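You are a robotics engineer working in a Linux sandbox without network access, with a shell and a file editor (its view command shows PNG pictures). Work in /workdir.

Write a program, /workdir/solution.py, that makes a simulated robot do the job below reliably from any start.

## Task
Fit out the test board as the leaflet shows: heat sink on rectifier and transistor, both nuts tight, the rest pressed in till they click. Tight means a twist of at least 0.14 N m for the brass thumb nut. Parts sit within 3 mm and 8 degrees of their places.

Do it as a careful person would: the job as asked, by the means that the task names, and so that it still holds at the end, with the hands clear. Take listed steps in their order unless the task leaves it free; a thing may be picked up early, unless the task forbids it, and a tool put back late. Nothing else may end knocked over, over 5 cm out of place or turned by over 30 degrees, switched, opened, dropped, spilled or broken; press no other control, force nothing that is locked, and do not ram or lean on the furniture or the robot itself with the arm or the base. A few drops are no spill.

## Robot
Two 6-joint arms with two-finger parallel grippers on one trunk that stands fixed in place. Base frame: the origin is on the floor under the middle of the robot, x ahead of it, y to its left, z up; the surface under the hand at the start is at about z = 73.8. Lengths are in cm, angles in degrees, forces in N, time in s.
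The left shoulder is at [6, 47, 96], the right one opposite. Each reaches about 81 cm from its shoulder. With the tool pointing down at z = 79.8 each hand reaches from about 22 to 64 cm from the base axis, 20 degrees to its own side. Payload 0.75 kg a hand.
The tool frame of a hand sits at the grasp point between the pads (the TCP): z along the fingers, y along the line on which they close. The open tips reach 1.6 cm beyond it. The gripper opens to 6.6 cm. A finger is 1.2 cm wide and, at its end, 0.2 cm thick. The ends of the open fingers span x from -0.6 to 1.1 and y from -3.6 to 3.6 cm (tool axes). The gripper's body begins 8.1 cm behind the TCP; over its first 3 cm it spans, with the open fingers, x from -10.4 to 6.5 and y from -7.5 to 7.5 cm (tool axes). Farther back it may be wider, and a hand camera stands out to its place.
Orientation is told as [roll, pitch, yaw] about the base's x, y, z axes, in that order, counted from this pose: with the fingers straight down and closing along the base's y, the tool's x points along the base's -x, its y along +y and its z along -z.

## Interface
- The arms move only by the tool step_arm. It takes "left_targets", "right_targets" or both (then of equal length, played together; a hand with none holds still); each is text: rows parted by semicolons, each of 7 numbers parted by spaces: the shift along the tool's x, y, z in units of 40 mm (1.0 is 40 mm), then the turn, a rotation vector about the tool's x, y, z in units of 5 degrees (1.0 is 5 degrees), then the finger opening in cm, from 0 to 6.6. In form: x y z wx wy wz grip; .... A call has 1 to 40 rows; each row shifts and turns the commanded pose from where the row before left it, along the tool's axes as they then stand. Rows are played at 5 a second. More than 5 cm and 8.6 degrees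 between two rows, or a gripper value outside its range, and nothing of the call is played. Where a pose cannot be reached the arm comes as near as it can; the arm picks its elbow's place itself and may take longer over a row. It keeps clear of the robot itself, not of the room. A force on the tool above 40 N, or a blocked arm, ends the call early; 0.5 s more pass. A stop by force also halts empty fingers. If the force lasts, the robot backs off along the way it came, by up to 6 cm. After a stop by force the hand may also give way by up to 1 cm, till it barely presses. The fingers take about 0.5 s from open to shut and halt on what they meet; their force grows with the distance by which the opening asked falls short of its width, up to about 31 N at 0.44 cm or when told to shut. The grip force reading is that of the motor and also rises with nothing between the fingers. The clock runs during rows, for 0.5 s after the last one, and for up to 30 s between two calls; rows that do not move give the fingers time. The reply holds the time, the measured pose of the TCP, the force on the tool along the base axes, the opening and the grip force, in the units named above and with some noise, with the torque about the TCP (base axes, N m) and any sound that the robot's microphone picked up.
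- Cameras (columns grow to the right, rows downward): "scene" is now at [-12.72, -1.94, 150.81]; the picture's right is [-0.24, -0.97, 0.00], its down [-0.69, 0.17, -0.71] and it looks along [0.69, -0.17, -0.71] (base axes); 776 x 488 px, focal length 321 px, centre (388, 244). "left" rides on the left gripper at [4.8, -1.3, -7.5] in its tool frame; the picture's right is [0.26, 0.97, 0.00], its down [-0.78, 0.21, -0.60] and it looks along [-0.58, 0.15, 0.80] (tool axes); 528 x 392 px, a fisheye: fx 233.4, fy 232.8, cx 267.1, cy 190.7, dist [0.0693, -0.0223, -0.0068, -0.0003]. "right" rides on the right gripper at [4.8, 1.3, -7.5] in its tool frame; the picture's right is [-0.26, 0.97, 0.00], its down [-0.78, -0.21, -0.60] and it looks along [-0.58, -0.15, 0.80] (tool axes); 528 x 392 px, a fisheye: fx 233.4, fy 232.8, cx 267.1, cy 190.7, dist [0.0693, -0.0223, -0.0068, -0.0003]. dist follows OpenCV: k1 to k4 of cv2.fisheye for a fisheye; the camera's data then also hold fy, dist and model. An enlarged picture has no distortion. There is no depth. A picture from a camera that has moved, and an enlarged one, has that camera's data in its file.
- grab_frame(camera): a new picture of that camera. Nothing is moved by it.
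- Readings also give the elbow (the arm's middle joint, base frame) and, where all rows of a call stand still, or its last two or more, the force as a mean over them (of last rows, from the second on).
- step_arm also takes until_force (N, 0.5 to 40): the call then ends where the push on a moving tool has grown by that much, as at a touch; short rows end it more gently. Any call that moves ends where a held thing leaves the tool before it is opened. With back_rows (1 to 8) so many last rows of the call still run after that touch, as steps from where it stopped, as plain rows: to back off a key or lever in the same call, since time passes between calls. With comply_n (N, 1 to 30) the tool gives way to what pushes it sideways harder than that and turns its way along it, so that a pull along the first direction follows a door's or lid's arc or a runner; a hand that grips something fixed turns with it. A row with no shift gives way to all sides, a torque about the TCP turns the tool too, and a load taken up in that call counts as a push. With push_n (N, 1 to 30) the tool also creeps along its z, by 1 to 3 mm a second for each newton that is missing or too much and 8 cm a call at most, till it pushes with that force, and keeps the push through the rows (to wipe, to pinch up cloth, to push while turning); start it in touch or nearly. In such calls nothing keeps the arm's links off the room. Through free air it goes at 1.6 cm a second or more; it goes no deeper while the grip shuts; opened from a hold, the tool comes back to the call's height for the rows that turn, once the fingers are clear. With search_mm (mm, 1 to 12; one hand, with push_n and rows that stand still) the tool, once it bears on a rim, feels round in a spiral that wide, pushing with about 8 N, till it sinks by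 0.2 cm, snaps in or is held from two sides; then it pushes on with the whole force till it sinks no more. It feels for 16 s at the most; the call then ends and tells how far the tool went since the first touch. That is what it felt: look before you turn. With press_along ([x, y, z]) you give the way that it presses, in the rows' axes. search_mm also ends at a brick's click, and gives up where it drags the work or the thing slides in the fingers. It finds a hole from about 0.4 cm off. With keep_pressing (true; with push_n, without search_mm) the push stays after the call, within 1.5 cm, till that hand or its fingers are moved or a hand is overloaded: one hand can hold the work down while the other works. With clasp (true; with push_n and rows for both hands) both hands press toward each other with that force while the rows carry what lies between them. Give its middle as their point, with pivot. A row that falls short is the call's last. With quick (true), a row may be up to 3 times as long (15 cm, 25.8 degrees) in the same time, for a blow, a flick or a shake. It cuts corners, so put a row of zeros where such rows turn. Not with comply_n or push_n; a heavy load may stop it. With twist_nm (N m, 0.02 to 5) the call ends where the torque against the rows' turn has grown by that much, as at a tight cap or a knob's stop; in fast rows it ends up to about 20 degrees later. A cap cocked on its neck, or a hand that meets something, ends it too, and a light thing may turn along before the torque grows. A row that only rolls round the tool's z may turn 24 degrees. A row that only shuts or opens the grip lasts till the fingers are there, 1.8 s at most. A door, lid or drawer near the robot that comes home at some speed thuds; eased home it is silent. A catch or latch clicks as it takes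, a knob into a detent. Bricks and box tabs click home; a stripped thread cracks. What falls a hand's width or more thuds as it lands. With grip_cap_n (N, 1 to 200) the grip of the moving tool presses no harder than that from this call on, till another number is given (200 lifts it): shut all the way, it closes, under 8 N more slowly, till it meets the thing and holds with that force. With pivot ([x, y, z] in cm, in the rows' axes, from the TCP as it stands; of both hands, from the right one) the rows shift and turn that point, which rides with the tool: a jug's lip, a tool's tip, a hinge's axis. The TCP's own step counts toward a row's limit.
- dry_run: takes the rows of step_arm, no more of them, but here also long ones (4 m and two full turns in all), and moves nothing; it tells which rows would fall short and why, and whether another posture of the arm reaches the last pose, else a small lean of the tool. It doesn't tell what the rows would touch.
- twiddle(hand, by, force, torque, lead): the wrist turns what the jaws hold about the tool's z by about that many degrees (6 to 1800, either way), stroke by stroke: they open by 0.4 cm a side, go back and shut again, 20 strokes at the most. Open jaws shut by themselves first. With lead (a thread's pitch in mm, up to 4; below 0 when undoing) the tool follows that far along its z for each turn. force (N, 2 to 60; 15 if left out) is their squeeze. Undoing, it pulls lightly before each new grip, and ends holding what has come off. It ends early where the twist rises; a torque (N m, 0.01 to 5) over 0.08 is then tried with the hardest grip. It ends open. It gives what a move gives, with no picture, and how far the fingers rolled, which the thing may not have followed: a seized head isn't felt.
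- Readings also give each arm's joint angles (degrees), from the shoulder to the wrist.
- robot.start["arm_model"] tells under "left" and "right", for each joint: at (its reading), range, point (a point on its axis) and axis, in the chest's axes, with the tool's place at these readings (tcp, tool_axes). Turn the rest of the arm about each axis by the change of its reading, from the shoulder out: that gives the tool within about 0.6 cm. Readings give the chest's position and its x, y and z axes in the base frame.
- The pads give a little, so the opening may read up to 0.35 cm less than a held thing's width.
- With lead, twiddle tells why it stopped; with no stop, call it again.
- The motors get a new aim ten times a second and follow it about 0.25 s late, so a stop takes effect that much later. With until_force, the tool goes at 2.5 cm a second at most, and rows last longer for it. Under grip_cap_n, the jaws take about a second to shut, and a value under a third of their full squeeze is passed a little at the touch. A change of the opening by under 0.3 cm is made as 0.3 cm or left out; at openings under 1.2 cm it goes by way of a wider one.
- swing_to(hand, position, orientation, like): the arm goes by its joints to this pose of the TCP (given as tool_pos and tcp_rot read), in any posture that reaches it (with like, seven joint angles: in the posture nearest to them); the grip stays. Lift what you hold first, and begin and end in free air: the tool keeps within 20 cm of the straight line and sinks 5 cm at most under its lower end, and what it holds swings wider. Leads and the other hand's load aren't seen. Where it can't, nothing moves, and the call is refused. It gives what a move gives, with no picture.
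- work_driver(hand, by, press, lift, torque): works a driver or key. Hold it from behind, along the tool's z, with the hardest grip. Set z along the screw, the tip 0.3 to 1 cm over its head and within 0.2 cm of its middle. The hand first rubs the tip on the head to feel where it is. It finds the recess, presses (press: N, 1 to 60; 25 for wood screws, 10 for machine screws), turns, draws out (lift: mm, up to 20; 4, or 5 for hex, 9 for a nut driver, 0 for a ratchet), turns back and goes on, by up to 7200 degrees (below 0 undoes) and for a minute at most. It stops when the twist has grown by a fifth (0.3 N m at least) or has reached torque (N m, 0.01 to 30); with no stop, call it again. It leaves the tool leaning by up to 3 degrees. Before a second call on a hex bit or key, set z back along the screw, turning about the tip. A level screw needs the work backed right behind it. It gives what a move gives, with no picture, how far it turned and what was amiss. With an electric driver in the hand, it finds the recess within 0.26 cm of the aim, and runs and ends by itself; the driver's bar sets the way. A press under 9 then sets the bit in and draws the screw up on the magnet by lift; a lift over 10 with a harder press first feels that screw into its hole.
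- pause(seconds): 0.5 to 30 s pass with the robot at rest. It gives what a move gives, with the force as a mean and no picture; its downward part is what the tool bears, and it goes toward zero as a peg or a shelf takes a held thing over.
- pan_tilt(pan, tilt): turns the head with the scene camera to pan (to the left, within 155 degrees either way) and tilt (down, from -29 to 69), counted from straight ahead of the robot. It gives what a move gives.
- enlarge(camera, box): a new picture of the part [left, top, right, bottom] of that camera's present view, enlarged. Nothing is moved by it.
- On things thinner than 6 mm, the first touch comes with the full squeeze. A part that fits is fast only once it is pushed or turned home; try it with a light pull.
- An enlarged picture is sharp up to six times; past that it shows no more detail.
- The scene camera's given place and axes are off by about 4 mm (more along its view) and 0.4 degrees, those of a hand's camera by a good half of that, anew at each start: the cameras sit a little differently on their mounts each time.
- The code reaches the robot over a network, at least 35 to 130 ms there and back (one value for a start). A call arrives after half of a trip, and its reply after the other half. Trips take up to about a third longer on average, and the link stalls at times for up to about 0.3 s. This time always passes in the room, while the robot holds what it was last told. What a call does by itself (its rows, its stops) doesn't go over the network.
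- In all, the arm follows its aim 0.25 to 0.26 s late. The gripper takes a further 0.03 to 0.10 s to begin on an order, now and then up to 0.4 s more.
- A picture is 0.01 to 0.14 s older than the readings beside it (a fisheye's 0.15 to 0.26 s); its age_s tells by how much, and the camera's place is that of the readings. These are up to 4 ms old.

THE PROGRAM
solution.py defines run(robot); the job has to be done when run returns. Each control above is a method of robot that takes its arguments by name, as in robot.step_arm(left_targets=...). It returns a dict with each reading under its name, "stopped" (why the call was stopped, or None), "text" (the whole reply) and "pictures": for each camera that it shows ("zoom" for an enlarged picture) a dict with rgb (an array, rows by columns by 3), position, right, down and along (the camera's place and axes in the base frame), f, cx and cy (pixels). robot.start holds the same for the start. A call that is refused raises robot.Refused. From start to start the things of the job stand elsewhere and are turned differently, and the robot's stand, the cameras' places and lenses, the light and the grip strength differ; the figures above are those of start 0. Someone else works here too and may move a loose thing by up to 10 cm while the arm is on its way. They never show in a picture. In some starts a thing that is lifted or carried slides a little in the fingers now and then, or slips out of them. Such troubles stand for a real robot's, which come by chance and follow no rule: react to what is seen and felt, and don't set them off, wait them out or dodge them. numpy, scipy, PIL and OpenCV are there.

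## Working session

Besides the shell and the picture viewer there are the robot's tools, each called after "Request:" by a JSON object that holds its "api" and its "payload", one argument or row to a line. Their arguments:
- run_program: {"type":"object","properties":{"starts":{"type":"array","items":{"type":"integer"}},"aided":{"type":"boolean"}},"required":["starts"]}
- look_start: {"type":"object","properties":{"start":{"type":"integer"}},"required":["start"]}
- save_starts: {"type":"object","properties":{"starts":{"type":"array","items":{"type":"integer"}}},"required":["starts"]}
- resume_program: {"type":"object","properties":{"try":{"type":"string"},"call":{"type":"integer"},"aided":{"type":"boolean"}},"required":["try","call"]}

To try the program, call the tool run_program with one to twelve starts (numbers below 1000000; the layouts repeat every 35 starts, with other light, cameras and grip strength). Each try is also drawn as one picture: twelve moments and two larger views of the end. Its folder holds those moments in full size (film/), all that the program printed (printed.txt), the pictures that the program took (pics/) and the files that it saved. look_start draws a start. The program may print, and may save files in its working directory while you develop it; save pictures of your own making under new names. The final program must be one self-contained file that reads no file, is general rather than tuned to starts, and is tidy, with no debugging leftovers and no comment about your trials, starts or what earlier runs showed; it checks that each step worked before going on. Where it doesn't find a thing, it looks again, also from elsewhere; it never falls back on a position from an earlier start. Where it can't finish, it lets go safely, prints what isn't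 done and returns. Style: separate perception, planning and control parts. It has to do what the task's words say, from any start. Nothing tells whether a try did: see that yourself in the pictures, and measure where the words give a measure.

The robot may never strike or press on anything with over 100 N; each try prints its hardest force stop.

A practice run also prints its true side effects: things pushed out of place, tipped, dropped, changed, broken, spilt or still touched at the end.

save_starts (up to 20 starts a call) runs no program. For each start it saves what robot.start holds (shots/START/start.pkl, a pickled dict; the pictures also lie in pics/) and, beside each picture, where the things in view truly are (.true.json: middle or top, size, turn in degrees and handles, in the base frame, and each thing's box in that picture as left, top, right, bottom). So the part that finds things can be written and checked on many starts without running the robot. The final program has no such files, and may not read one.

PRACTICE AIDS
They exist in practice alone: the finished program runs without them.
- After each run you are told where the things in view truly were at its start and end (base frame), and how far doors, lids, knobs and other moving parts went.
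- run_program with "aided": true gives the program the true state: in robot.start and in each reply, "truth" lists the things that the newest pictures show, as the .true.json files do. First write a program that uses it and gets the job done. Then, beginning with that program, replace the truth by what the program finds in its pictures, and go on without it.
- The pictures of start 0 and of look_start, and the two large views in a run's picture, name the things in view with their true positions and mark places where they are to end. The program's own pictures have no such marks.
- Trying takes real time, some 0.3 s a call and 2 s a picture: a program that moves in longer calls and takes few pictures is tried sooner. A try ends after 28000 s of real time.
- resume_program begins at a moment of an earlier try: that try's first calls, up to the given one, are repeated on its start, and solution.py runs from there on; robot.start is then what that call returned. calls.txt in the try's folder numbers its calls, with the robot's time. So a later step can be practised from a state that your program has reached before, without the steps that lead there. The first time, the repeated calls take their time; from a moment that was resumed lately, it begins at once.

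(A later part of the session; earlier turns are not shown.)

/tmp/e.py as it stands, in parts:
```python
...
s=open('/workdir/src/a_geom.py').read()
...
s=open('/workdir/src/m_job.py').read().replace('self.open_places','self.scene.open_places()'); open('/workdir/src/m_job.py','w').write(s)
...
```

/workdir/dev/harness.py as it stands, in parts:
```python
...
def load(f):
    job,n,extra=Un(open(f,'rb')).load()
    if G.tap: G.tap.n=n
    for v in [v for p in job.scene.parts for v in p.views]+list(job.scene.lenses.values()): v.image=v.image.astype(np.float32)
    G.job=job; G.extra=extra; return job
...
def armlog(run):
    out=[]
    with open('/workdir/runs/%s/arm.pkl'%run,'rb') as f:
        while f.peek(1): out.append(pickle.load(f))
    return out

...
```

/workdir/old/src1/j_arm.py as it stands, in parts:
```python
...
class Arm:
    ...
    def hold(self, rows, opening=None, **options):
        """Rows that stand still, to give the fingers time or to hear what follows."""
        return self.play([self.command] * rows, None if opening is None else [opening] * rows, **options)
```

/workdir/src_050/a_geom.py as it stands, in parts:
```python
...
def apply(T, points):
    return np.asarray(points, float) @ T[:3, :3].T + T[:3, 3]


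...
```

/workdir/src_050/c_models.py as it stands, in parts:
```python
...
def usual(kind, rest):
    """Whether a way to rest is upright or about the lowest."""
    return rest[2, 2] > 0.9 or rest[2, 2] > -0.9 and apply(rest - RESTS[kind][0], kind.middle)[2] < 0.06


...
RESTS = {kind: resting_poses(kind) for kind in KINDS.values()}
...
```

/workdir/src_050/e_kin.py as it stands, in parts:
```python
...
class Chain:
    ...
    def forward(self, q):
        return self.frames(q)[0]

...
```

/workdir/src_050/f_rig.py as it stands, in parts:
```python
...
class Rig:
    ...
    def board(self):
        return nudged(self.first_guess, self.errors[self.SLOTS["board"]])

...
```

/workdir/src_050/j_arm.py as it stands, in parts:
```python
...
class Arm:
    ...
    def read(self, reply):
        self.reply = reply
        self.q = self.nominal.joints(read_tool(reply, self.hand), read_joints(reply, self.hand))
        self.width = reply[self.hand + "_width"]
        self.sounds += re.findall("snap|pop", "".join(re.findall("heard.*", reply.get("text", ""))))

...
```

Request:
{"api": "run_program", "payload": {
  "starts": [458,459,474,492,498,499,505,495,490,493,503,507],
  "aided": true
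}}

```text
start 458: the program ran to its end; ended at 2381 s after 982 calls; force stops 0; side effects: none; picture: runs/050_start458/film.png
truly, at the start (base frame, cm): bridge rectifier middle [46.6, -24.2, 74.4], turned 81.0 degrees; power transistor middle [45.9, 34.0, 74.4], turned -15.0 degrees; long heat sink middle [39.1, 10.0, 75.0], turned -87.0 degrees; choke coil middle [55.1, -12.3, 74.7], turned -55.0 degrees; black box capacitor middle [49.6, -4.0, 74.6], turned -28.0 degrees; black box capacitor middle [39.8, 30.7, 74.6], turned -126.0 degrees; grey box capacitor middle [56.5, -25.1, 74.8], turned -2.0 degrees; small transformer middle [56.9, -4.4, 75.1], turned 98.0 degrees; yellow box capacitor middle [34.2, 8.7, 74.4], turned 114.0 degrees; plug-in relay middle [42.8, -8.5, 74.8], turned -18.0 degrees; blue can capacitor middle [41.9, -0.3, 74.6], turned -12.0 degrees; blue can capacitor middle [40.1, -19.1, 74.6], turned 110.0 degrees; purple can capacitor middle [35.0, 23.8, 74.4], turned -38.0 degrees; fuse carrier middle [33.4, -5.5, 74.4], turned 76.0 degrees; control card middle [47.4, -14.7, 74.2], turned 13.0 degrees; round buzzer middle [57.3, -17.7, 74.4], turned -84.0 degrees
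truly, at the end (base frame, cm): bridge rectifier middle [59.3, 15.6, 76.2], turned 180.0 degrees; power transistor middle [59.3, 11.2, 76.2], turned -90.0 degrees; long heat sink middle [59.2, 13.3, 78.0], turned 90.0 degrees; choke coil middle [59.3, 2.2, 77.5], turned 90.0 degrees; black box capacitor middle [54.5, 12.6, 76.9], turned 90.0 degrees; black box capacitor middle [54.5, 17.8, 76.9], turned 90.0 degrees; grey box capacitor middle [54.5, 7.2, 77.1], turned 90.0 degrees; small transformer middle [54.5, 2.0, 76.9], turned -90.0 degrees; yellow box capacitor middle [50.5, 18.2, 76.6], turned 90.0 degrees; plug-in relay middle [50.5, 13.6, 76.6], turned -90.0 degrees; blue can capacitor middle [50.5, 9.2, 76.9], turned 101.0 degrees; blue can capacitor middle [50.5, 5.5, 76.9], turned -162.0 degrees; purple can capacitor middle [50.5, 1.8, 76.6], turned -116.0 degrees; fuse carrier middle [47.1, 17.8, 76.5], turned -90.0 degrees; control card middle [47.1, 11.2, 77.3], turned -90.0 degrees; round buzzer middle [47.1, 4.2, 76.3], turned 36.0 degrees
checked True

start 459: the program ran to its end; ended at 2833 s after 1163 calls; force stops 0; side effects: none; picture: runs/050_start459/film.png
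truly, at the start (base frame, cm): bridge rectifier middle [53.4, -21.8, 74.4], turned -138.0 degrees; power transistor middle [49.4, 30.9, 74.4], turned -62.0 degrees; long heat sink middle [41.6, 2.1, 75.0], turned -85.0 degrees; choke coil middle [54.6, -28.6, 74.7], turned -17.0 degrees; black box capacitor middle [39.8, -32.5, 74.6], turned 48.0 degrees; black box capacitor middle [42.5, 32.8, 74.6], turned 69.0 degrees; grey box capacitor middle [49.8, -15.2, 74.9], turned 178.0 degrees; small transformer middle [54.8, -34.7, 74.8], turned 165.0 degrees; yellow box capacitor middle [37.2, 11.9, 74.4], turned 26.0 degrees; plug-in relay middle [40.9, -12.7, 74.8], turned -96.0 degrees; blue can capacitor middle [40.6, -8.8, 74.6], turned -110.0 degrees; blue can capacitor middle [35.6, -7.0, 74.6], turned 52.0 degrees; purple can capacitor middle [38.1, 27.2, 74.4], turned -14.0 degrees; fuse carrier middle [45.0, -22.5, 74.4], turned -170.0 degrees; control card middle [46.0, -33.8, 74.1], turned 108.0 degrees; round buzzer middle [44.6, -10.0, 74.5], turned -96.0 degrees
truly, at the end (base frame, cm): bridge rectifier middle [59.3, 10.6, 76.2], turned -180.0 degrees; power transistor middle [59.3, 6.2, 76.2], turned -90.0 degrees; long heat sink middle [59.4, 8.2, 78.0], turned -90.0 degrees; choke coil middle [59.3, -2.8, 77.5], turned 90.0 degrees; black box capacitor middle [54.5, 7.6, 76.9], turned 90.0 degrees; black box capacitor middle [54.5, 12.8, 76.9], turned 89.0 degrees; grey box capacitor middle [54.5, 2.2, 77.1], turned 90.0 degrees; small transformer middle [54.5, -3.0, 76.9], turned 90.0 degrees; yellow box capacitor middle [50.5, 13.2, 76.6], turned 90.0 degrees; plug-in relay middle [50.5, 8.6, 76.6], turned -89.0 degrees; blue can capacitor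 middle [50.5, 0.5, 76.9], turned -155.0 degrees; blue can capacitor middle [50.5, 4.2, 76.9], turned -159.0 degrees; purple can capacitor middle [50.5, -3.2, 76.6], turned 100.0 degrees; fuse carrier middle [47.1, 12.8, 76.5], turned 90.0 degrees; control card middle [47.1, 6.2, 77.3], turned 90.0 degrees; round buzzer middle [47.1, -0.8, 76.3], turned -35.0 degrees
checked True

start 474: the program ran to its end; ended at 2085 s after 844 calls; force stops 0; side effects: none; picture: runs/050_start474/film.png
truly, at the start (base frame, cm): bridge rectifier middle [25.7, -11.3, 74.4], turned 39.0 degrees; power transistor middle [26.8, -0.2, 74.4], turned 90.0 degrees; long heat sink middle [30.6, 12.2, 75.0], turned -86.0 degrees; choke coil middle [37.3, -13.7, 74.7], turned 20.0 degrees; black box capacitor middle [33.9, -21.3, 74.6], turned -23.0 degrees; black box capacitor middle [40.9, 31.9, 75.1], turned -64.0 degrees; grey box capacitor middle [44.9, -17.2, 74.9], turned 98.0 degrees; small transformer middle [25.9, -29.7, 74.8], turned -178.0 degrees; yellow box capacitor middle [33.5, -4.1, 74.4], turned 176.0 degrees; plug-in relay middle [40.6, -27.8, 74.8], turned -101.0 degrees; blue can capacitor middle [32.0, 2.0, 74.6], turned 128.0 degrees; blue can capacitor middle [34.2, -7.9, 74.6], turned 172.0 degrees; purple can capacitor middle [40.8, 38.6, 74.4], turned -16.0 degrees; fuse carrier middle [43.5, -33.1, 74.1], turned 27.0 degrees; control card middle [26.8, -21.9, 74.2], turned -48.0 degrees; round buzzer middle [43.4, -12.4, 74.5], turned -111.0 degrees
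truly, at the end (base frame, cm): bridge rectifier middle [49.3, 15.6, 76.2], turned 90.0 degrees; power transistor middle [49.3, 11.2, 76.2], turned -91.0 degrees; long heat sink middle [49.3, 13.2, 78.0], turned 90.0 degrees; choke coil middle [49.3, 2.2, 77.5], turned 89.0 degrees; black box capacitor middle [44.5, 12.6, 76.9], turned 90.0 degrees; black box capacitor middle [44.5, 17.8, 76.9], turned 90.0 degrees; grey box capacitor middle [44.5, 7.2, 77.1], turned 90.0 degrees; small transformer middle [44.5, 2.0, 76.9], turned 90.0 degrees; yellow box capacitor middle [40.5, 18.2, 76.6], turned 90.0 degrees; plug-in relay middle [40.5, 13.6, 76.6], turned -90.0 degrees; blue can capacitor middle [40.5, 9.2, 76.9], turned 77.0 degrees; blue can capacitor middle [40.5, 5.5, 76.9], turned -163.0 degrees; purple can capacitor middle [40.5, 1.8, 76.6], turned 137.0 degrees; fuse carrier middle [37.1, 17.8, 76.5], turned -90.0 degrees; control card middle [37.1, 11.2, 77.3], turned 90.0 degrees; round buzzer middle [37.1, 4.2, 76.3], turned -7.0 degrees
checked True

start 492: the program ran to its end; ended at 3501 s after 1462 calls; force stops 0; side effects: none; picture: runs/050_start492/film.png
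truly, at the start (base frame, cm): bridge rectifier middle [53.3, -15.2, 74.4], turned -22.0 degrees; power transistor middle [56.1, 18.7, 74.4], turned 55.0 degrees; long heat sink middle [43.4, 1.7, 75.0], turned -92.0 degrees; choke coil middle [46.9, -29.6, 74.7], turned 81.0 degrees; black box capacitor middle [45.0, -9.3, 74.6], turned -147.0 degrees; black box capacitor middle [50.1, 19.1, 74.6], turned -174.0 degrees; grey box capacitor middle [39.4, -20.2, 74.9], turned 69.0 degrees; small transformer middle [55.9, -40.9, 74.8], turned 51.0 degrees; yellow box capacitor middle [47.7, 12.7, 74.4], turned 16.0 degrees; plug-in relay middle [62.1, -18.6, 74.8], turned -44.0 degrees; blue can capacitor middle [44.7, 19.9, 74.6], turned 113.0 degrees; blue can capacitor middle [51.5, -46.5, 74.3], turned -150.0 degrees; purple can capacitor middle [44.9, 25.1, 74.4], turned 133.0 degrees; fuse carrier middle [44.0, -37.8, 74.4], turned 123.0 degrees; control card middle [48.6, -22.4, 74.2], turned -1.0 degrees; round buzzer middle [56.5, -33.5, 74.5], turned 24.0 degrees
truly, at the end (base frame, cm): bridge rectifier middle [64.3, 5.6, 76.2], turned 0.0 degrees; power transistor middle [64.3, 1.2, 76.1], turned 90.0 degrees; long heat sink middle [64.4, 3.3, 78.0], turned -90.0 degrees; choke coil middle [64.3, -7.8, 77.5], turned 90.0 degrees; black box capacitor middle [59.5, 2.6, 76.9], turned 91.0 degrees; black box capacitor middle [59.5, 7.8, 76.9], turned 90.0 degrees; grey box capacitor middle [59.5, -2.8, 77.1], turned 91.0 degrees; small transformer middle [59.5, -8.0, 76.9], turned 90.0 degrees; yellow box capacitor middle [55.5, 8.2, 76.6], turned 90.0 degrees; plug-in relay middle [55.5, 3.6, 76.6], turned 90.0 degrees; blue can capacitor middle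 [55.5, -0.8, 76.9], turned 166.0 degrees; blue can capacitor middle [55.5, -4.5, 76.9], turned -170.0 degrees; purple can capacitor middle [55.5, -8.2, 76.6], turned -94.0 degrees; fuse carrier middle [52.1, 7.8, 76.5], turned -90.0 degrees; control card middle [52.1, 1.2, 77.3], turned 90.0 degrees; round buzzer middle [52.1, -5.8, 76.3], turned 124.0 degrees
Trouble: the fingers closed to 2.4 cm on the transistor
Trouble: the rectifier isn't seen in its place
checked True

start 498: the program ran to its end; ended at 2942 s after 1136 calls; force stops 0; side effects: none; picture: runs/050_start498/film.png
truly, at the start (base frame, cm): bridge rectifier middle [57.7, -44.1, 74.3], turned 108.0 degrees; power transistor middle [39.1, 2.9, 74.4], turned 176.0 degrees; long heat sink middle [47.0, -7.6, 75.0], turned -91.0 degrees; choke coil middle [50.7, -20.7, 74.7], turned 126.0 degrees; black box capacitor middle [44.1, -34.8, 74.6], turned -10.0 degrees; black box capacitor middle [55.9, 9.6, 74.6], turned 116.0 degrees; grey box capacitor middle [43.4, -27.8, 74.9], turned 162.0 degrees; small transformer middle [43.4, -41.7, 75.1], turned 52.0 degrees; yellow box capacitor middle [55.9, 22.9, 74.4], turned 141.0 degrees; plug-in relay middle [43.6, -17.9, 74.8], turned 51.0 degrees; blue can capacitor middle [46.7, 3.0, 74.6], turned 60.0 degrees; blue can capacitor middle [49.5, -26.8, 74.6], turned -91.0 degrees; purple can capacitor middle [47.2, 14.0, 74.4], turned 85.0 degrees; fuse carrier middle [48.1, -39.6, 74.4], turned 92.0 degrees; control card middle [54.7, -32.2, 74.2], turned -26.0 degrees; round buzzer middle [55.9, -20.8, 74.5], turned -122.0 degrees
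truly, at the end (base frame, cm): bridge rectifier middle [64.3, 0.6, 76.1], turned 90.0 degrees; power transistor middle [64.3, -3.8, 76.1], turned 90.0 degrees; long heat sink middle [64.4, -1.8, 78.0], turned -90.0 degrees; choke coil middle [64.3, -12.8, 77.5], turned 90.0 degrees; black box capacitor middle [59.5, -2.4, 76.9], turned 90.0 degrees; black box capacitor middle [59.5, 2.8, 76.9], turned 90.0 degrees; grey box capacitor middle [59.5, -7.8, 77.1], turned 90.0 degrees; small transformer middle [59.5, -13.0, 76.9], turned -90.0 degrees; yellow box capacitor middle [55.5, 3.2, 76.6], turned 90.0 degrees; plug-in relay middle [55.5, -1.4, 76.6], turned -90.0 degrees; blue can capacitor middle [55.5, -5.8, 76.9], turned 173.0 degrees; blue can capacitor middle [55.5, -9.5, 76.9], turned 173.0 degrees; purple can capacitor middle [55.5, -13.2, 76.6], turned 131.0 degrees; fuse carrier middle [52.1, 2.8, 76.5], turned 90.0 degrees; control card middle [52.1, -3.8, 77.3], turned 90.0 degrees; round buzzer middle [52.1, -10.8, 76.3], turned 177.0 degrees
checked True

start 499: the program ran to its end; ended at 3601 s after 1528 calls; force stops 1, the hardest at 40 N; side effects: none; picture: runs/050_start499/film.png
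truly, at the start (base frame, cm): bridge rectifier middle [53.1, -11.5, 74.4], turned 53.0 degrees; power transistor middle [46.7, 14.5, 74.4], turned -148.0 degrees; long heat sink middle [46.3, 1.6, 75.0], turned -96.0 degrees; choke coil middle [42.7, -16.4, 74.7], turned 63.0 degrees; black box capacitor middle [51.3, -28.9, 74.6], turned 137.0 degrees; black box capacitor middle [51.5, 20.4, 74.6], turned -13.0 degrees; grey box capacitor middle [39.3, -32.9, 74.9], turned 169.0 degrees; small transformer middle [48.8, -23.6, 75.1], turned -37.0 degrees; yellow box capacitor middle [48.2, 27.5, 74.4], turned 15.0 degrees; plug-in relay middle [62.3, -11.0, 74.8], turned -49.0 degrees; blue can capacitor middle [39.8, 1.5, 74.6], turned 180.0 degrees; blue can capacitor middle [53.7, -22.0, 74.6], turned 78.0 degrees; purple can capacitor middle [41.0, 11.8, 74.4], turned 158.0 degrees; fuse carrier middle [45.3, -9.7, 74.4], turned 106.0 degrees; control card middle [52.2, -38.1, 73.9], turned -111.0 degrees; round buzzer middle [43.8, -35.6, 74.2], turned 4.0 degrees
truly, at the end (base frame, cm): bridge rectifier middle [64.3, 10.6, 76.2], turned 90.0 degrees; power transistor middle [64.3, 6.2, 76.2], turned -90.0 degrees; long heat sink middle [64.3, 8.3, 78.0], turned -90.0 degrees; choke coil middle [64.3, -2.8, 77.5], turned 90.0 degrees; black box capacitor middle [59.5, 7.6, 76.9], turned 89.0 degrees; black box capacitor middle [59.5, 12.8, 76.9], turned 90.0 degrees; grey box capacitor middle [59.5, 2.2, 77.1], turned 90.0 degrees; small transformer middle [59.5, -3.0, 76.9], turned -90.0 degrees; yellow box capacitor middle [55.5, 13.2, 76.6], turned 90.0 degrees; plug-in relay middle [55.5, 8.6, 76.6], turned 90.0 degrees; blue can capacitor middle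 [55.5, 4.2, 76.9], turned 94.0 degrees; blue can capacitor middle [55.5, 0.5, 76.9], turned -143.0 degrees; purple can capacitor middle [55.5, -3.2, 76.6], turned -178.0 degrees; fuse carrier middle [52.1, 12.8, 76.5], turned 90.0 degrees; control card middle [52.1, 6.2, 77.3], turned -90.0 degrees; round buzzer middle [52.1, -0.8, 76.3], turned -49.0 degrees
Trouble: the right arm stopped: stopped in row 9 (right hand): the force on the tool passed its limit at 40 N (the readings are from after the stop); the commanded pose is now the measured one
Trouble: the transformer didn't go into its place
checked True

start 505: the program ran to its end; ended at 3055 s after 630 calls; force stops 0; side effects: none; picture: runs/050_start505/film.png
truly, at the start (base frame, cm): bridge rectifier middle [52.6, -17.5, 74.4], turned 84.0 degrees; power transistor middle [41.6, 25.8, 74.4], turned -107.0 degrees; long heat sink middle [44.0, 3.5, 75.0], turned -69.0 degrees; choke coil middle [60.7, -14.1, 74.7], turned 158.0 degrees; black box capacitor middle [44.5, -9.1, 74.6], turned 21.0 degrees; black box capacitor middle [57.4, 13.7, 74.6], turned 14.0 degrees; grey box capacitor middle [59.7, -25.5, 74.9], turned 34.0 degrees; small transformer middle [45.3, -13.9, 75.1], turned 92.0 degrees; yellow box capacitor middle [50.8, 14.6, 74.4], turned 83.0 degrees; plug-in relay middle [48.6, -23.6, 74.8], turned -62.0 degrees; blue can capacitor middle [45.8, 20.4, 74.6], turned -39.0 degrees; blue can capacitor middle [42.0, -18.8, 74.6], turned 35.0 degrees; purple can capacitor middle [41.0, 21.4, 74.4], turned -168.0 degrees; fuse carrier middle [43.1, -38.8, 74.3], turned 154.0 degrees; control card middle [53.4, -43.1, 73.9], turned 160.0 degrees; round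 buzzer middle [54.1, -30.6, 74.5], turned -135.0 degrees
truly, at the end (base frame, cm): bridge rectifier middle [64.3, 5.6, 76.2], turned 90.0 degrees; power transistor middle [64.3, 1.2, 76.2], turned -90.0 degrees; long heat sink middle [19.1, -7.8, 5.8], turned -121.0 degrees; choke coil middle [60.7, -14.1, 74.7], turned 158.0 degrees; black box capacitor middle [44.5, -9.1, 74.6], turned 21.0 degrees; black box capacitor middle [57.4, 13.7, 74.6], turned 14.0 degrees; grey box capacitor middle [59.7, -25.5, 74.9], turned 34.0 degrees; small transformer middle [45.3, -13.9, 75.1], turned 92.0 degrees; yellow box capacitor middle [50.8, 14.6, 74.4], turned 83.0 degrees; plug-in relay middle [48.6, -23.6, 74.8], turned -62.0 degrees; blue can capacitor middle [45.8, 20.4, 74.6], turned -39.0 degrees; blue can capacitor middle [42.0, -18.8, 74.6], turned 35.0 degrees; purple can capacitor middle [41.0, 21.4, 74.4], turned -168.0 degrees; fuse carrier middle [43.1, -38.8, 74.3], turned 154.0 degrees; control card middle [53.4, -43.1, 73.9], turned 160.0 degrees; round buzzer middle [54.1, -30.6, 74.5], turned -135.0 degrees
Trouble: the heat sink has turned in the fingers
Trouble: the heat sink isn't where it was seen
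Trouble: no heat sink is found
Trouble: no heat sink is found
Trouble: no heat sink is found
Trouble: no heat sink is found
Trouble: no heat sink is found
Trouble: no heat sink is found
Trouble: no heat sink is found
end

start 495: the program ran to its end; ended at 2106 s after 863 calls; force stops 0; side effects: none; picture: runs/050_start495/film.png
truly, at the start (base frame, cm): bridge rectifier middle [24.1, -13.5, 74.4], turned -30.0 degrees; power transistor middle [36.0, 14.8, 74.4], turned -96.0 degrees; long heat sink middle [27.9, -2.0, 75.0], turned 48.0 degrees; choke coil middle [30.3, -31.6, 74.7], turned 165.0 degrees; black box capacitor middle [31.0, -23.7, 74.6], turned -122.0 degrees; black box capacitor middle [29.1, 24.7, 74.6], turned 100.0 degrees; grey box capacitor middle [24.6, -33.2, 74.9], turned 129.0 degrees; small transformer middle [33.4, -44.5, 74.8], turned -2.0 degrees; yellow box capacitor middle [41.1, 15.4, 74.4], turned 78.0 degrees; plug-in relay middle [43.6, -19.1, 74.8], turned -103.0 degrees; blue can capacitor middle [36.5, 25.0, 74.6], turned -171.0 degrees; blue can capacitor middle [46.0, -36.8, 74.4], turned 48.0 degrees; purple can capacitor middle [31.8, 17.6, 74.4], turned -34.0 degrees; fuse carrier middle [28.4, -43.8, 74.1], turned -121.0 degrees; control card middle [31.2, -11.3, 74.2], turned 32.0 degrees; round buzzer middle [36.0, -38.7, 74.4], turned -15.0 degrees
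truly, at the end (base frame, cm): bridge rectifier middle [49.3, 5.6, 76.2], turned 90.0 degrees; power transistor middle [49.3, 1.2, 76.1], turned 90.0 degrees; long heat sink middle [49.4, 3.2, 78.0], turned 90.0 degrees; choke coil middle [49.3, -7.8, 77.5], turned 91.0 degrees; black box capacitor middle [44.5, 2.6, 76.9], turned 90.0 degrees; black box capacitor middle [44.5, 7.8, 76.9], turned 90.0 degrees; grey box capacitor middle [44.5, -2.8, 77.1], turned 90.0 degrees; small transformer middle [44.5, -8.0, 76.9], turned 90.0 degrees; yellow box capacitor middle [40.5, 8.2, 76.6], turned 90.0 degrees; plug-in relay middle [40.5, 3.6, 76.6], turned 91.0 degrees; blue can capacitor middle [40.5, -0.8, 76.9], turned 161.0 degrees; blue can capacitor middle [40.5, -4.5, 76.9], turned 160.0 degrees; purple can capacitor middle [40.5, -8.2, 76.6], turned 142.0 degrees; fuse carrier middle [37.1, 7.8, 76.5], turned 90.0 degrees; control card middle [37.1, 1.2, 77.3], turned 90.0 degrees; round buzzer middle [37.1, -5.8, 76.3], turned 44.0 degrees
checked True

start 490: the program ran to its end; ended at 2959 s after 1213 calls; force stops 0; side effects: none; picture: runs/050_start490/film.png
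truly, at the start (base frame, cm): bridge rectifier middle [44.8, -14.9, 74.4], turned 29.0 degrees; power transistor middle [54.3, 32.9, 74.4], turned -159.0 degrees; long heat sink middle [40.2, 7.7, 75.0], turned -81.0 degrees; choke coil middle [53.7, -29.8, 74.7], turned -70.0 degrees; black box capacitor middle [35.3, -25.6, 74.6], turned -30.0 degrees; black box capacitor middle [39.4, 25.9, 74.6], turned 79.0 degrees; grey box capacitor middle [34.1, -6.9, 74.9], turned -103.0 degrees; small transformer middle [50.1, -11.3, 75.1], turned 130.0 degrees; yellow box capacitor middle [38.9, 20.2, 74.4], turned -89.0 degrees; plug-in relay middle [36.8, -13.6, 74.8], turned -180.0 degrees; blue can capacitor middle [44.4, 21.4, 74.6], turned 177.0 degrees; blue can capacitor middle [43.4, -27.0, 74.6], turned 176.0 degrees; purple can capacitor middle [48.6, 22.2, 74.4], turned 43.0 degrees; fuse carrier middle [37.7, -33.3, 74.3], turned 17.0 degrees; control card middle [46.1, -34.0, 74.0], turned 10.0 degrees; round buzzer middle [44.9, -23.2, 74.5], turned -141.0 degrees
truly, at the end (base frame, cm): bridge rectifier middle [59.3, 10.6, 76.2], turned 0.0 degrees; power transistor middle [59.3, 6.2, 76.2], turned -90.0 degrees; long heat sink middle [59.4, 8.2, 78.0], turned -90.0 degrees; choke coil middle [59.3, -2.8, 77.5], turned 90.0 degrees; black box capacitor middle [54.5, 7.6, 76.9], turned 90.0 degrees; black box capacitor middle [54.5, 12.8, 76.9], turned 90.0 degrees; grey box capacitor middle [54.5, 2.2, 77.1], turned 90.0 degrees; small transformer middle [54.5, -3.0, 76.9], turned 90.0 degrees; yellow box capacitor middle [50.5, 13.2, 76.6], turned 90.0 degrees; plug-in relay middle [50.5, 8.6, 76.6], turned -90.0 degrees; blue can capacitor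 middle [50.5, 4.2, 76.9], turned 176.0 degrees; blue can capacitor middle [50.5, 0.5, 76.9], turned -154.0 degrees; purple can capacitor middle [50.5, -3.2, 76.6], turned 139.0 degrees; fuse carrier middle [47.1, 12.8, 76.5], turned -90.0 degrees; control card middle [47.1, 6.2, 77.3], turned -90.0 degrees; round buzzer middle [47.1, -0.8, 76.3], turned -133.0 degrees
Trouble: the fingers didn't get down around the nut
Trouble: the transformer isn't where it was seen
checked True

start 493: the program ran to its end; ended at 2513 s after 1084 calls; force stops 0; side effects: none; picture: runs/050_start493/film.png
truly, at the start (base frame, cm): bridge rectifier middle [46.6, -24.2, 74.4], turned 81.0 degrees; power transistor middle [45.9, 33.9, 74.4], turned -15.0 degrees; long heat sink middle [39.1, 10.0, 75.0], turned -87.0 degrees; choke coil middle [55.1, -12.3, 74.7], turned -55.0 degrees; black box capacitor middle [49.6, -4.0, 74.6], turned -28.0 degrees; black box capacitor middle [39.8, 30.6, 74.6], turned -126.0 degrees; grey box capacitor middle [56.5, -25.1, 74.8], turned -2.0 degrees; small transformer middle [56.9, -4.4, 75.1], turned 98.0 degrees; yellow box capacitor middle [34.2, 8.7, 74.4], turned 114.0 degrees; plug-in relay middle [42.8, -8.5, 74.8], turned -18.0 degrees; blue can capacitor middle [41.9, -0.3, 74.6], turned -12.0 degrees; blue can capacitor middle [40.1, -19.1, 74.6], turned 110.0 degrees; purple can capacitor middle [35.1, 23.8, 74.4], turned -38.0 degrees; fuse carrier middle [33.4, -5.5, 74.4], turned 76.0 degrees; control card middle [47.4, -14.7, 74.2], turned 13.0 degrees; round buzzer middle [57.3, -17.8, 74.4], turned -84.0 degrees
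truly, at the end (base frame, cm): bridge rectifier middle [59.3, 15.6, 76.2], turned 180.0 degrees; power transistor middle [59.3, 11.2, 76.1], turned -90.0 degrees; long heat sink middle [59.4, 13.3, 78.0], turned -90.0 degrees; choke coil middle [59.3, 2.2, 77.5], turned 90.0 degrees; black box capacitor middle [54.5, 12.6, 76.9], turned 90.0 degrees; black box capacitor middle [54.5, 17.8, 76.9], turned 90.0 degrees; grey box capacitor middle [54.5, 7.2, 77.1], turned 90.0 degrees; small transformer middle [54.5, 2.0, 76.9], turned -90.0 degrees; yellow box capacitor middle [50.5, 18.2, 76.6], turned 90.0 degrees; plug-in relay middle [50.5, 13.6, 76.6], turned -90.0 degrees; blue can capacitor middle [50.5, 9.2, 76.9], turned 88.0 degrees; blue can capacitor middle [50.5, 5.5, 76.9], turned -156.0 degrees; purple can capacitor middle [50.5, 1.8, 76.6], turned -138.0 degrees; fuse carrier middle [47.1, 17.8, 76.5], turned -90.0 degrees; control card middle [47.1, 11.2, 77.3], turned -90.0 degrees; round buzzer middle [47.1, 4.2, 76.3], turned 44.0 degrees
Trouble: the left arm stopped: stopped in row 3 (left hand): the held thing left the tool; the commanded pose is now the measured one
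Trouble: the fingers don't find the nut on its stud
Trouble: the fingers don't find the nut on its stud
checked True

start 503: the program ran to its end; ended at 2381 s after 938 calls; force stops 0; side effects: none; picture: runs/050_start503/film.png
truly, at the start (base frame, cm): bridge rectifier middle [29.2, -27.2, 74.4], turned -149.0 degrees; power transistor middle [44.9, 24.9, 74.4], turned -112.0 degrees; long heat sink middle [34.9, 0.1, 75.0], turned -91.0 degrees; choke coil middle [47.3, -23.0, 74.7], turned 60.0 degrees; black box capacitor middle [51.7, -15.0, 74.6], turned 85.0 degrees; black box capacitor middle [43.2, 14.1, 74.6], turned 37.0 degrees; grey box capacitor middle [37.4, -32.8, 74.9], turned 112.0 degrees; small transformer middle [38.0, -19.8, 75.1], turned 61.0 degrees; yellow box capacitor middle [37.7, 18.7, 74.4], turned -108.0 degrees; plug-in relay middle [37.8, -26.3, 74.8], turned -92.0 degrees; blue can capacitor middle [36.2, 24.4, 74.6], turned -14.0 degrees; blue can capacitor middle [33.5, -45.2, 74.3], turned -165.0 degrees; purple can capacitor middle [30.3, 11.7, 74.4], turned 161.0 degrees; fuse carrier middle [39.2, -14.1, 74.4], turned 167.0 degrees; control card middle [48.3, -37.5, 74.2], turned -54.0 degrees; round buzzer middle [28.6, -22.5, 74.5], turned 172.0 degrees
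truly, at the end (base frame, cm): bridge rectifier middle [54.3, 5.6, 76.2], turned -90.0 degrees; power transistor middle [54.3, 1.2, 76.1], turned -90.0 degrees; long heat sink middle [54.4, 3.1, 78.0], turned -90.0 degrees; choke coil middle [54.3, -7.8, 77.5], turned 90.0 degrees; black box capacitor middle [49.5, 2.6, 76.9], turned 90.0 degrees; black box capacitor middle [49.5, 7.8, 76.9], turned 90.0 degrees; grey box capacitor middle [49.5, -2.8, 77.1], turned 90.0 degrees; small transformer middle [49.5, -8.0, 76.9], turned 90.0 degrees; yellow box capacitor middle [45.5, 8.2, 76.6], turned 90.0 degrees; plug-in relay middle [45.5, 3.6, 76.6], turned 90.0 degrees; blue can capacitor middle [45.5, -0.8, 76.9], turned 161.0 degrees; blue can capacitor middle [45.5, -4.5, 76.9], turned 166.0 degrees; purple can capacitor middle [45.5, -8.2, 76.6], turned 160.0 degrees; fuse carrier middle [42.1, 7.8, 76.5], turned 90.0 degrees; control card middle [42.1, 1.2, 77.3], turned 90.0 degrees; round buzzer middle [42.1, -5.8, 76.3], turned 14.0 degrees
checked True

start 507: the program ran to its end; ended at 2239 s after 910 calls; force stops 0; side effects: none; picture: runs/050_start507/film.png
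truly, at the start (base frame, cm): bridge rectifier middle [38.4, -12.2, 74.4], turned 105.0 degrees; power transistor middle [35.7, 33.1, 74.4], turned 8.0 degrees; long heat sink middle [33.7, 6.8, 75.0], turned -86.0 degrees; choke coil middle [32.0, -8.8, 74.7], turned 109.0 degrees; black box capacitor middle [48.4, -23.0, 74.6], turned 31.0 degrees; black box capacitor middle [34.0, 27.3, 74.6], turned -135.0 degrees; grey box capacitor middle [39.2, -26.4, 74.9], turned 135.0 degrees; small transformer middle [40.3, -4.3, 75.1], turned -102.0 degrees; yellow box capacitor middle [43.1, 35.0, 74.4], turned -59.0 degrees; plug-in relay middle [28.2, -2.1, 74.8], turned 168.0 degrees; blue can capacitor middle [43.1, 29.4, 74.6], turned -7.0 degrees; blue can capacitor middle [51.3, -11.8, 74.6], turned 14.0 degrees; purple can capacitor middle [45.6, 25.0, 74.4], turned 134.0 degrees; fuse carrier middle [44.9, -28.4, 74.3], turned 23.0 degrees; control card middle [36.9, -34.1, 73.9], turned -71.0 degrees; round buzzer middle [52.2, -5.2, 74.5], turned 83.0 degrees
truly, at the end (base frame, cm): bridge rectifier middle [54.3, 15.6, 76.2], turned 180.0 degrees; power transistor middle [54.3, 11.2, 76.1], turned -90.0 degrees; long heat sink middle [54.4, 13.2, 78.0], turned -90.0 degrees; choke coil middle [54.3, 2.2, 77.5], turned 90.0 degrees; black box capacitor middle [49.5, 12.6, 76.9], turned 90.0 degrees; black box capacitor middle [49.5, 17.8, 76.9], turned 90.0 degrees; grey box capacitor middle [49.5, 7.2, 77.1], turned 90.0 degrees; small transformer middle [49.5, 2.0, 76.9], turned -90.0 degrees; yellow box capacitor middle [45.5, 18.2, 76.6], turned 90.0 degrees; plug-in relay middle [45.5, 13.6, 76.6], turned -90.0 degrees; blue can capacitor middle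 [45.5, 9.2, 76.9], turned 174.0 degrees; blue can capacitor middle [45.5, 5.5, 76.9], turned -179.0 degrees; purple can capacitor middle [45.5, 1.8, 76.6], turned 153.0 degrees; fuse carrier middle [42.1, 17.8, 76.5], turned -90.0 degrees; control card middle [42.1, 11.2, 77.3], turned 90.0 degrees; round buzzer middle [42.1, 4.2, 76.3], turned 98.0 degrees
checked True
```

```bash
cd /workdir; grep -v -E "board (left|right|scene|part)" runs/050_start505/log.txt | awk '/plan heat sink/{f=1} f' | cut -c1-190 | head -60
```

```text
112 plan heat sink left final cost 4.7 w 6.1 lean 51 50 room 22 6
114 examine heat sink merit 0.59 sup 0.77 sure 9.0 [0.24 0.16 0.02] back 0.65 
114   flat 0.85 tilt 1.4 False true [-20.30   0.30  -3.01] yaw -69 tilt 0
115 arrive [-0.07 -0.01 -0.00] [ 0.16  0.14 -0.19]
116 width 8.0 6.27 6.08 8.2
117 width 200.0 6.22 6.08 30.6
119 in hand [-0.03  0.03  0.04 -0.03 -0.67  0.43] sup 0.68 len 121.9
121 in hand [-0.02  0.01 -0.01  0.36 -0.06  0.37] sup 0.65 len 109.1
122 on board heat sink [ 0.04  0.31 -0.13  1.38 -0.04  0.39] sd [0.01 0.02 0.01] sup 0.70 len 154.0 true [0.00 0.10 1.79] yaw -90 tilt 1
123  rim [0.26 0.37] -> [ 0.12 -0.01] z -0.12 true [0.10 0.40 1.39] yaw -89 tilt 1
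124  peck [0.04 0.00] -> [0.07 0.04] drop 0.02 [-0.34 -0.20  0.21] true [-0.30  0.10  1.39] yaw -89 tilt 1
125   on [0.17 0.03] drop 0.08 true [-0.20  0.10  1.29] yaw -89 tilt 2
126  peck [-0.04  0.00] -> [-0.02  0.03] drop 0.10 [ 0.04 -0.21  0.12] true [-0.30  0.00  1.29] yaw -87 tilt 1
127   on [ 0.01 -0.02] drop 0.34 true [-0.20  0.00  1.09] yaw -88 tilt 7
128  sink 2.5 [ 0.29 -0.19  0.72 -0.36 -1.04 -0.20] [] true [ 0.00 -0.20  0.69] yaw -88 tilt 12
131 in hand [ 0.07  0.06 -0.13 -0.04 10.97  0.70] sup 0.86 len 70.0
131 would collide or not reach
131 MISHAP the heat sink has turned in the fingers ['advance', 'bring', 'lay', 'set_in', 'feel_way_in', 'carry']
131 CHECKPOINT clock 335 cpu 44 ['trans', 'recti']
134 in hand [-0.00  0.01  0.01 -0.03  0.02 -0.02] sup 0.89 len 70.0
137 in hand [-0.03  0.05  0.09  0.03  0.37 -0.14] sup 0.85 len 64.5
138 put down [-0.02  0.00  0.17]
141   <step_arm>  heard: thud
142 examine heat sink merit 0.14 sup 0.38 sure 9.0 [-1.57  2.02 -0.08] back 0.00 
142 MISHAP the heat sink isn't where it was seen ['recover', 'free_hands', 'set_aside', 'put_down', '_examine', 'examine']
142 CHECKPOINT clock 361 cpu 48 ['trans', 'recti']
145 in place? transistor 0 [0.98 0.87 0.97 0.90 0.78] [1.00 0.65 0.50 0.65 1.00] [-0.02 -0.04 -0.03  0.11  0.00 -0.02] true [0.00 0.00 0.04] yaw -90 tilt 0
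145 in place? rectifier 0 [0.99 0.76 0.66 0.75 0.77] [0.96 0.52 0.67 0.71 0.87] [-0.01 -0.02 -0.02  0.98 -0.26 -0.10] true [ 0.00 -0.00  0.04] yaw 90 tilt 0
153 seen yellow capacitor [50.84 14.60 74.36] 0.87 0.4
153 seen buzzer [ 54.25 -30.65  74.45] 0.86 0.5
153 seen grey capacitor [ 59.86 -25.53  74.87] 0.85 0.4
153 seen black capacitor [44.66 -9.08 74.46] 0.85 0.1
153 seen nut [51.43 19.65 74.32] 0.82 4.5
153 seen nut [47.84 28.89 74.33] 0.75 4.5
153 seen relay [ 48.77 -23.62  74.69] 0.74 0.5
153 seen purple can [40.98 21.49 74.33] 0.74 0.4
153 seen blue can [ 42.06 -18.80  74.53] 0.71 0.0
153 seen fuse carrier [ 43.18 -38.86  74.31] 0.65 0.0
153 seen transformer [ 45.40 -13.94  74.99] 0.64 4.5
153 seen blue can [45.84 20.47 74.49] 0.61 0.1
153 seen choke [ 60.83 -14.07  74.59] 0.59 4.5
153 seen control card [ 53.32 -43.08  74.10] 0.48 4.5
153 seen black capacitor [57.51 13.74 74.51] 0.45 0.0
153 survey: missing ['heat sink']
161 seen buzzer [ 54.25 -30.65  74.45] 0.88 0.5
161 seen yellow capacitor [50.84 14.60 74.36] 0.87 0.4
161 seen grey capacitor [ 59.86 -25.53  74.86] 0.85 0.4
161 seen black capacitor [44.66 -9.08 74.46] 0.85 0.1
161 seen nut [51.43 19.65 74.32] 0.81 4.5
161 seen relay [ 48.77 -23.62  74.69] 0.75 0.5
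161 seen nut [47.84 28.89 74.33] 0.75 4.5
161 seen purple can [40.98 21.49 74.33] 0.74 0.4
161 seen blue can [ 42.06 -18.80  74.52] 0.71 0.0
161 seen fuse carrier [ 43.18 -38.86  74.31] 0.65 0.0
161 seen transformer [ 45.40 -13.94  74.99] 0.63 4.5
161 seen blue can [45.85 20.47 74.49] 0.61 0.1
161 seen choke [ 60.78 -14.05  74.61] 0.6 4.5
161 seen control card [ 53.32 -43.08  74.10] 0.48 4.5
161 seen black capacitor [57.52 13.74 74.51] 0.45 0.0
161 survey: missing ['heat sink']
```

```bash
cd /workdir && cat dev/ovs.py; ls runs/050_start505/ov | awk -F_ '$1>=119 && $1<=143' | tr '\n' ' '; cat > /tmp/t.py <<'E'
exec(open('/workdir/dev/lib.py').read())
job=load('/workdir/runs/050_start505/cp131.pkl'); A=armlog('050_start505')
print(job.rig.board[:3,3])
for a in A:
    if 131<=a['n']<=142:
        T=job.rig.chains[a['hand']].forward(a['q']); P=T@job.worker.hold.grip
        print(a['n'],a['by'],T[:3,3],'z',T[:3,2],'y',T[:3,1],'part',P[:3,3],'x',P[:3,0],'z',P[:3,2])
E
OMP_NUM_THREADS=1 python3 /tmp/t.py; python3 dev/ovs.py 400 050_505:119-143
```

```text
import sys,glob,cv2,numpy as np
S=int(sys.argv[1]); fs=[]
for a in sys.argv[2:]:
    run,r=a.split(':'); r=list(map(int,r.split('-')))
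    fs+=[f for f in sorted(glob.glob('/workdir/runs/%s/ov/*.jpg'%run.replace('_','_start'))) if r[0]<=int(f.split('/')[-1][:4])<=r[-1]]
ims=[]
for f in fs:
    m=cv2.imread(f); k=S/max(m.shape[:2]); m=cv2.resize(m,None,fx=k,fy=k,interpolation=cv2.INTER_AREA); W=np.zeros((S,S,3),np.uint8); W[:m.shape[0],:m.shape[1]]=m
    cv2.putText(W,f.split('start')[1].split('/')[0]+':'+f.split('/')[-1][:4],(3,14),0,.5,(0,255,255),2); ims.append(W)
c=min(len(ims),1400//S)
while len(ims)%c: ims.append(ims[0]*0)
cv2.imwrite('/workdir/pics/m.png',np.vstack([np.hstack(ims[i:i+c]) for i in range(0,len(ims),c)]))
0119_16.jpg 0121_17.jpg 0122_18.jpg 0131_19.jpg 0134_20.jpg 0137_21.jpg 0142_22.jpg [58.33  0.22 75.56]
132 set_fingers [63.71  3.63 82.46] z [ 0.63 -0.44 -0.64] y [0.58 0.82 0.00] part [64.20  3.36 79.96] x [0.01 0.99 0.12] z [ 0.15 -0.12  0.98]
133 follow [63.68  3.66 84.85] z [ 0.62 -0.44 -0.65] y [ 0.57  0.82 -0.00] part [64.16  3.39 82.35] x [0.01 0.99 0.12] z [ 0.15 -0.12  0.98]
136 follow [42.59  1.20 82.48] z [-0.37 -0.77 -0.51] y [-0.50 -0.30  0.81] part [43.03 -1.26 81.90] x [-0.00 -0.01  1.00] z [-0.50  0.87  0.00]
138 bear_down [42.60  1.17 81.23] z [-0.38 -0.78 -0.50] y [-0.50 -0.29  0.82] part [43.01 -1.29 80.68] x [0.00 0.01 1.00] z [-0.49  0.87 -0.00]
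139 relax [42.61  1.17 81.24] z [-0.38 -0.78 -0.50] y [-0.50 -0.29  0.82] part [43.03 -1.30 80.69] x [0.00 0.01 1.00] z [-0.49  0.87 -0.00]
140 set_fingers [42.60  1.15 81.32] z [-0.38 -0.78 -0.50] y [-0.50 -0.29  0.82] part [43.01 -1.32 80.78] x [0.00 0.01 1.00] z [-0.49  0.87 -0.01]
141 follow [42.52  1.15 89.69] z [-0.38 -0.78 -0.50] y [-0.50 -0.28  0.82] part [42.92 -1.33 89.15] x [0.01 0.01 1.00] z [-0.49  0.87 -0.01]
```

View /workdir/pics/m.png

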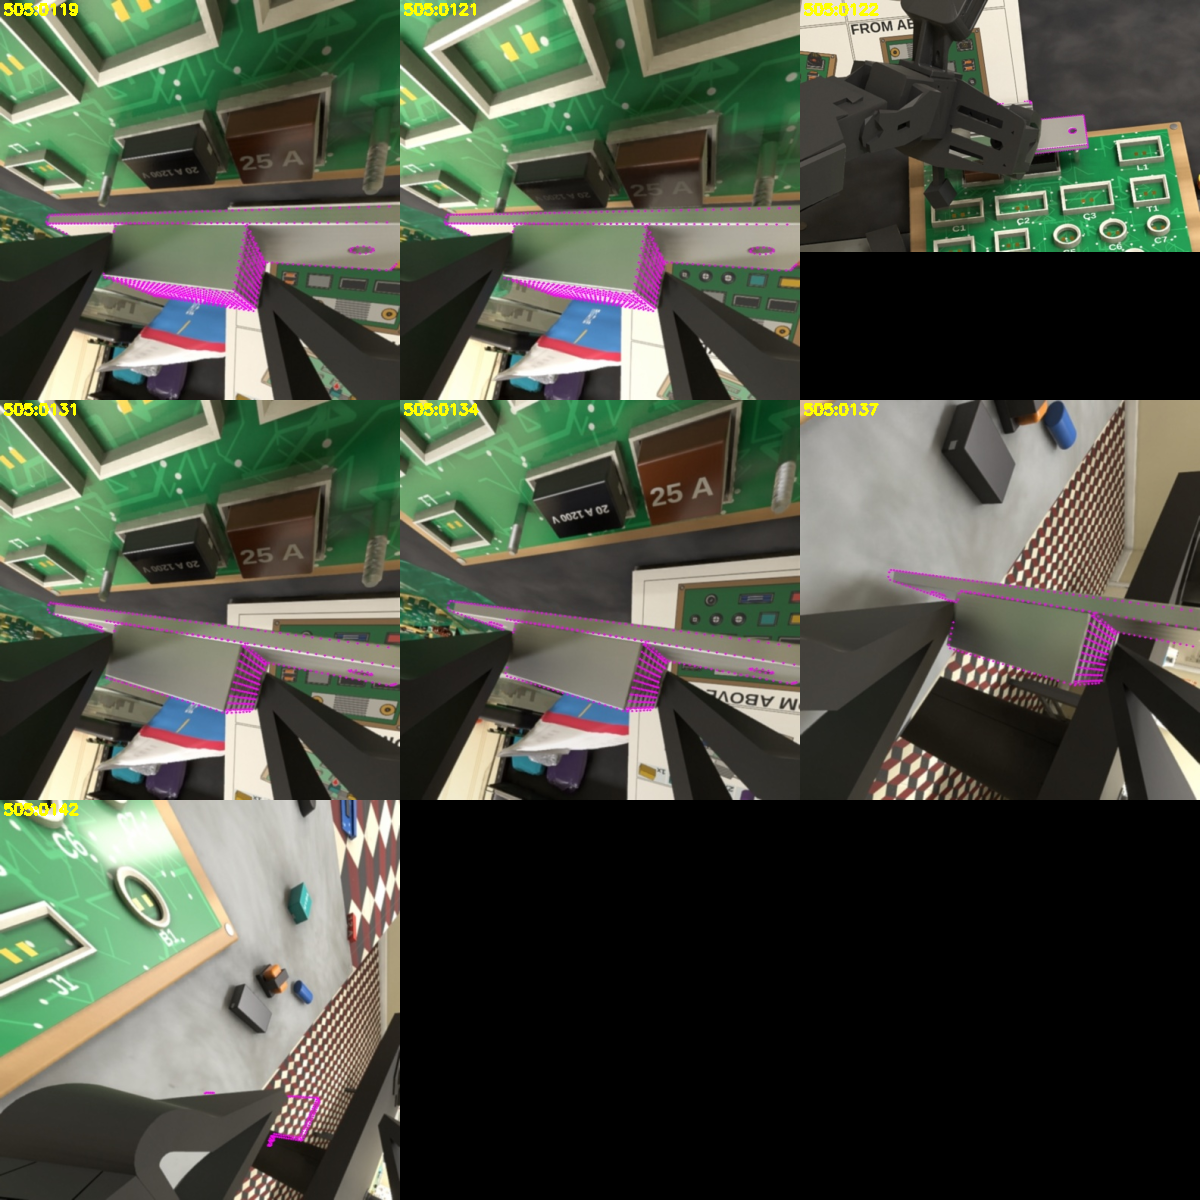

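```bash
cd /workdir && cat > /tmp/t.py <<'E'
exec(open('/workdir/dev/lib.py').read())
from scipy.spatial import ConvexHull
for k,rs in RESTS.items():
    com=sum(s.hull.volume*s.middle for s in k.solids)/sum(s.hull.volume for s in k.solids)
    out=[]
    for T in rs:
        c=apply(T,k.corners); foot=c[c[:,2]<0.12][:,:2]; m=apply(T,com)
        try:
            h=ConvexHull(foot); d=-(h.equations[:,:2]@m[:2]+h.equations[:,2]).max()
        except Exception: d=0
        out.append('up%s h%.1f tip%.0f%s'%(np.round(T[2,:3],1).tolist(),m[2],math.degrees(math.atan2(d,m[2])),'U' if usual(k,T) else ''))
    print(k.name,*out,sep=' | ')
E
OMP_NUM_THREADS=1 python3 /tmp/t.py; grep -n "RESTS\|usual(" src/*.py | cut -c1-170
```

```text
rectifier | up[0.0, 0.0, 1.0] h0.6 tip67U | up[-0.0, 0.0, -1.0] h0.6 tip67 | up[-0.0, -1.0, 0.0] h1.4 tip23
transistor | up[0.0, 0.0, 1.0] h0.6 tip63U | up[-0.0, 0.0, -1.0] h0.6 tip63 | up[-0.0, -1.0, 0.0] h1.2 tip27 | up[-1.0, 0.0, 0.0] h1.8 tip18
heat sink | up[0.0, 0.0, 1.0] h1.0 tip60U | up[-0.0, 0.0, -1.0] h1.5 tip51 | up[-0.0, -1.0, 0.0] h1.8 tip30 | up[-1.0, 0.0, 0.0] h6.7 tip-5
nut | up[0.0, 0.0, 1.0] h0.7 tip43U | up[-0.0, 0.0, -1.0] h0.5 tip64 | up[-0.0, -1.0, 0.0] h1.0 tip18
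transformer | up[-0.0, -1.0, 0.0] h1.1 tip44U | up[-1.0, 0.0, 0.0] h1.2 tip35 | up[0.0, 0.0, 1.0] h1.3 tip41U | up[-0.0, 0.0, -1.0] h1.3 tip17
grey capacitor | up[-0.0, -1.0, 0.0] h1.1 tip54U | up[0.0, 0.0, 1.0] h1.5 tip36U | up[-0.0, 0.0, -1.0] h1.5 tip36 | up[-1.0, 0.0, 0.0] h1.8 tip31
black capacitor | up[-0.0, -1.0, 0.0] h0.8 tip58U | up[0.0, 0.0, 1.0] h1.3 tip32U | up[-0.0, 0.0, -1.0] h1.3 tip32 | up[-1.0, 0.0, 0.0] h1.8 tip24
choke | up[-0.0, -1.0, -0.1] h0.9 tip58U | up[-1.0, 0.0, -0.1] h1.5 tip30 | up[-0.0, 0.0, -1.0] h2.1 tip11 | up[0.0, 0.0, 1.0] h1.6 tip32U
purple can | up[-0.0, -1.0, 0.0] h0.6 tip25U | up[0.0, 0.0, 1.0] h1.1 tip31U | up[-0.0, 0.0, -1.0] h1.0 tip31
blue can | up[-0.0, -1.0, 0.0] h0.8 tip25U | up[0.0, 0.0, 1.0] h1.3 tip31U | up[-0.0, 0.0, -1.0] h1.3 tip31
relay | up[-0.0, -1.0, 0.0] h0.9 tip50U | up[0.0, 0.0, 1.0] h1.0 tip40U | up[-0.0, 0.0, -1.0] h1.0 tip40 | up[-1.0, 0.0, 0.0] h1.1 tip39
yellow capacitor | up[-0.0, -1.0, 0.0] h0.7 tip58U | up[0.0, 0.0, 1.0] h1.1 tip32U | up[-0.0, 0.0, -1.0] h1.1 tip32 | up[-1.0, 0.0, 0.0] h1.3 tip27
buzzer | up[-0.0, -1.0, 0.0] h0.7 tip25U | up[0.0, 0.0, 1.0] h0.8 tip45U | up[-0.0, 0.0, -1.0] h0.8 tip45
control card | up[-0.0, -1.0, -0.1] h0.5 tip70U | up[0.0, 0.0, 1.0] h1.2 tip23U | up[-0.0, 0.0, -1.0] h2.2 tip2 | up[-1.0, 0.0, 0.0] h2.2 tip11
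fuse carrier | up[-0.0, -1.0, 0.0] h0.6 tip56U | up[0.0, 0.0, 1.0] h0.9 tip34U | up[-0.0, 0.0, -1.0] h0.9 tip34 | up[-1.0, 0.0, 0.0] h1.5 tip22
src/c_models.py:275:def usual(kind, rest):
src/c_models.py:277:    return rest[2, 2] > 0.9 or rest[2, 2] > -0.9 and apply(rest - RESTS[kind][0], kind.middle)[2] < 0.06
src/c_models.py:299:    for rest, heading in itertools.product(RESTS[kind], np.arange(count) * 360 / count):
src/c_models.py:303:        ways.setdefault(tuple(np.round(np.ravel(looks) + 1e-6, 3)), (T, usual(kind, rest)))
src/c_models.py:310:    up = max(((rest @ alike)[2, :3] for rest in RESTS[kind] for alike in kind.alike), key=lambda up: up @ T[2, :3])
src/c_models.py:315:RESTS = {kind: resting_poses(kind) for kind in KINDS.values()}
src/h_plan.py:292:            staging = self.staging_poses(kind, terrain, [rest for rest in RESTS[kind] if usual(kind, rest) == common])
src/k_skills.py:182:        poses = np.array([T @ alike for T in self.planner.staging_poses(kind, terrain, RESTS[kind])
```

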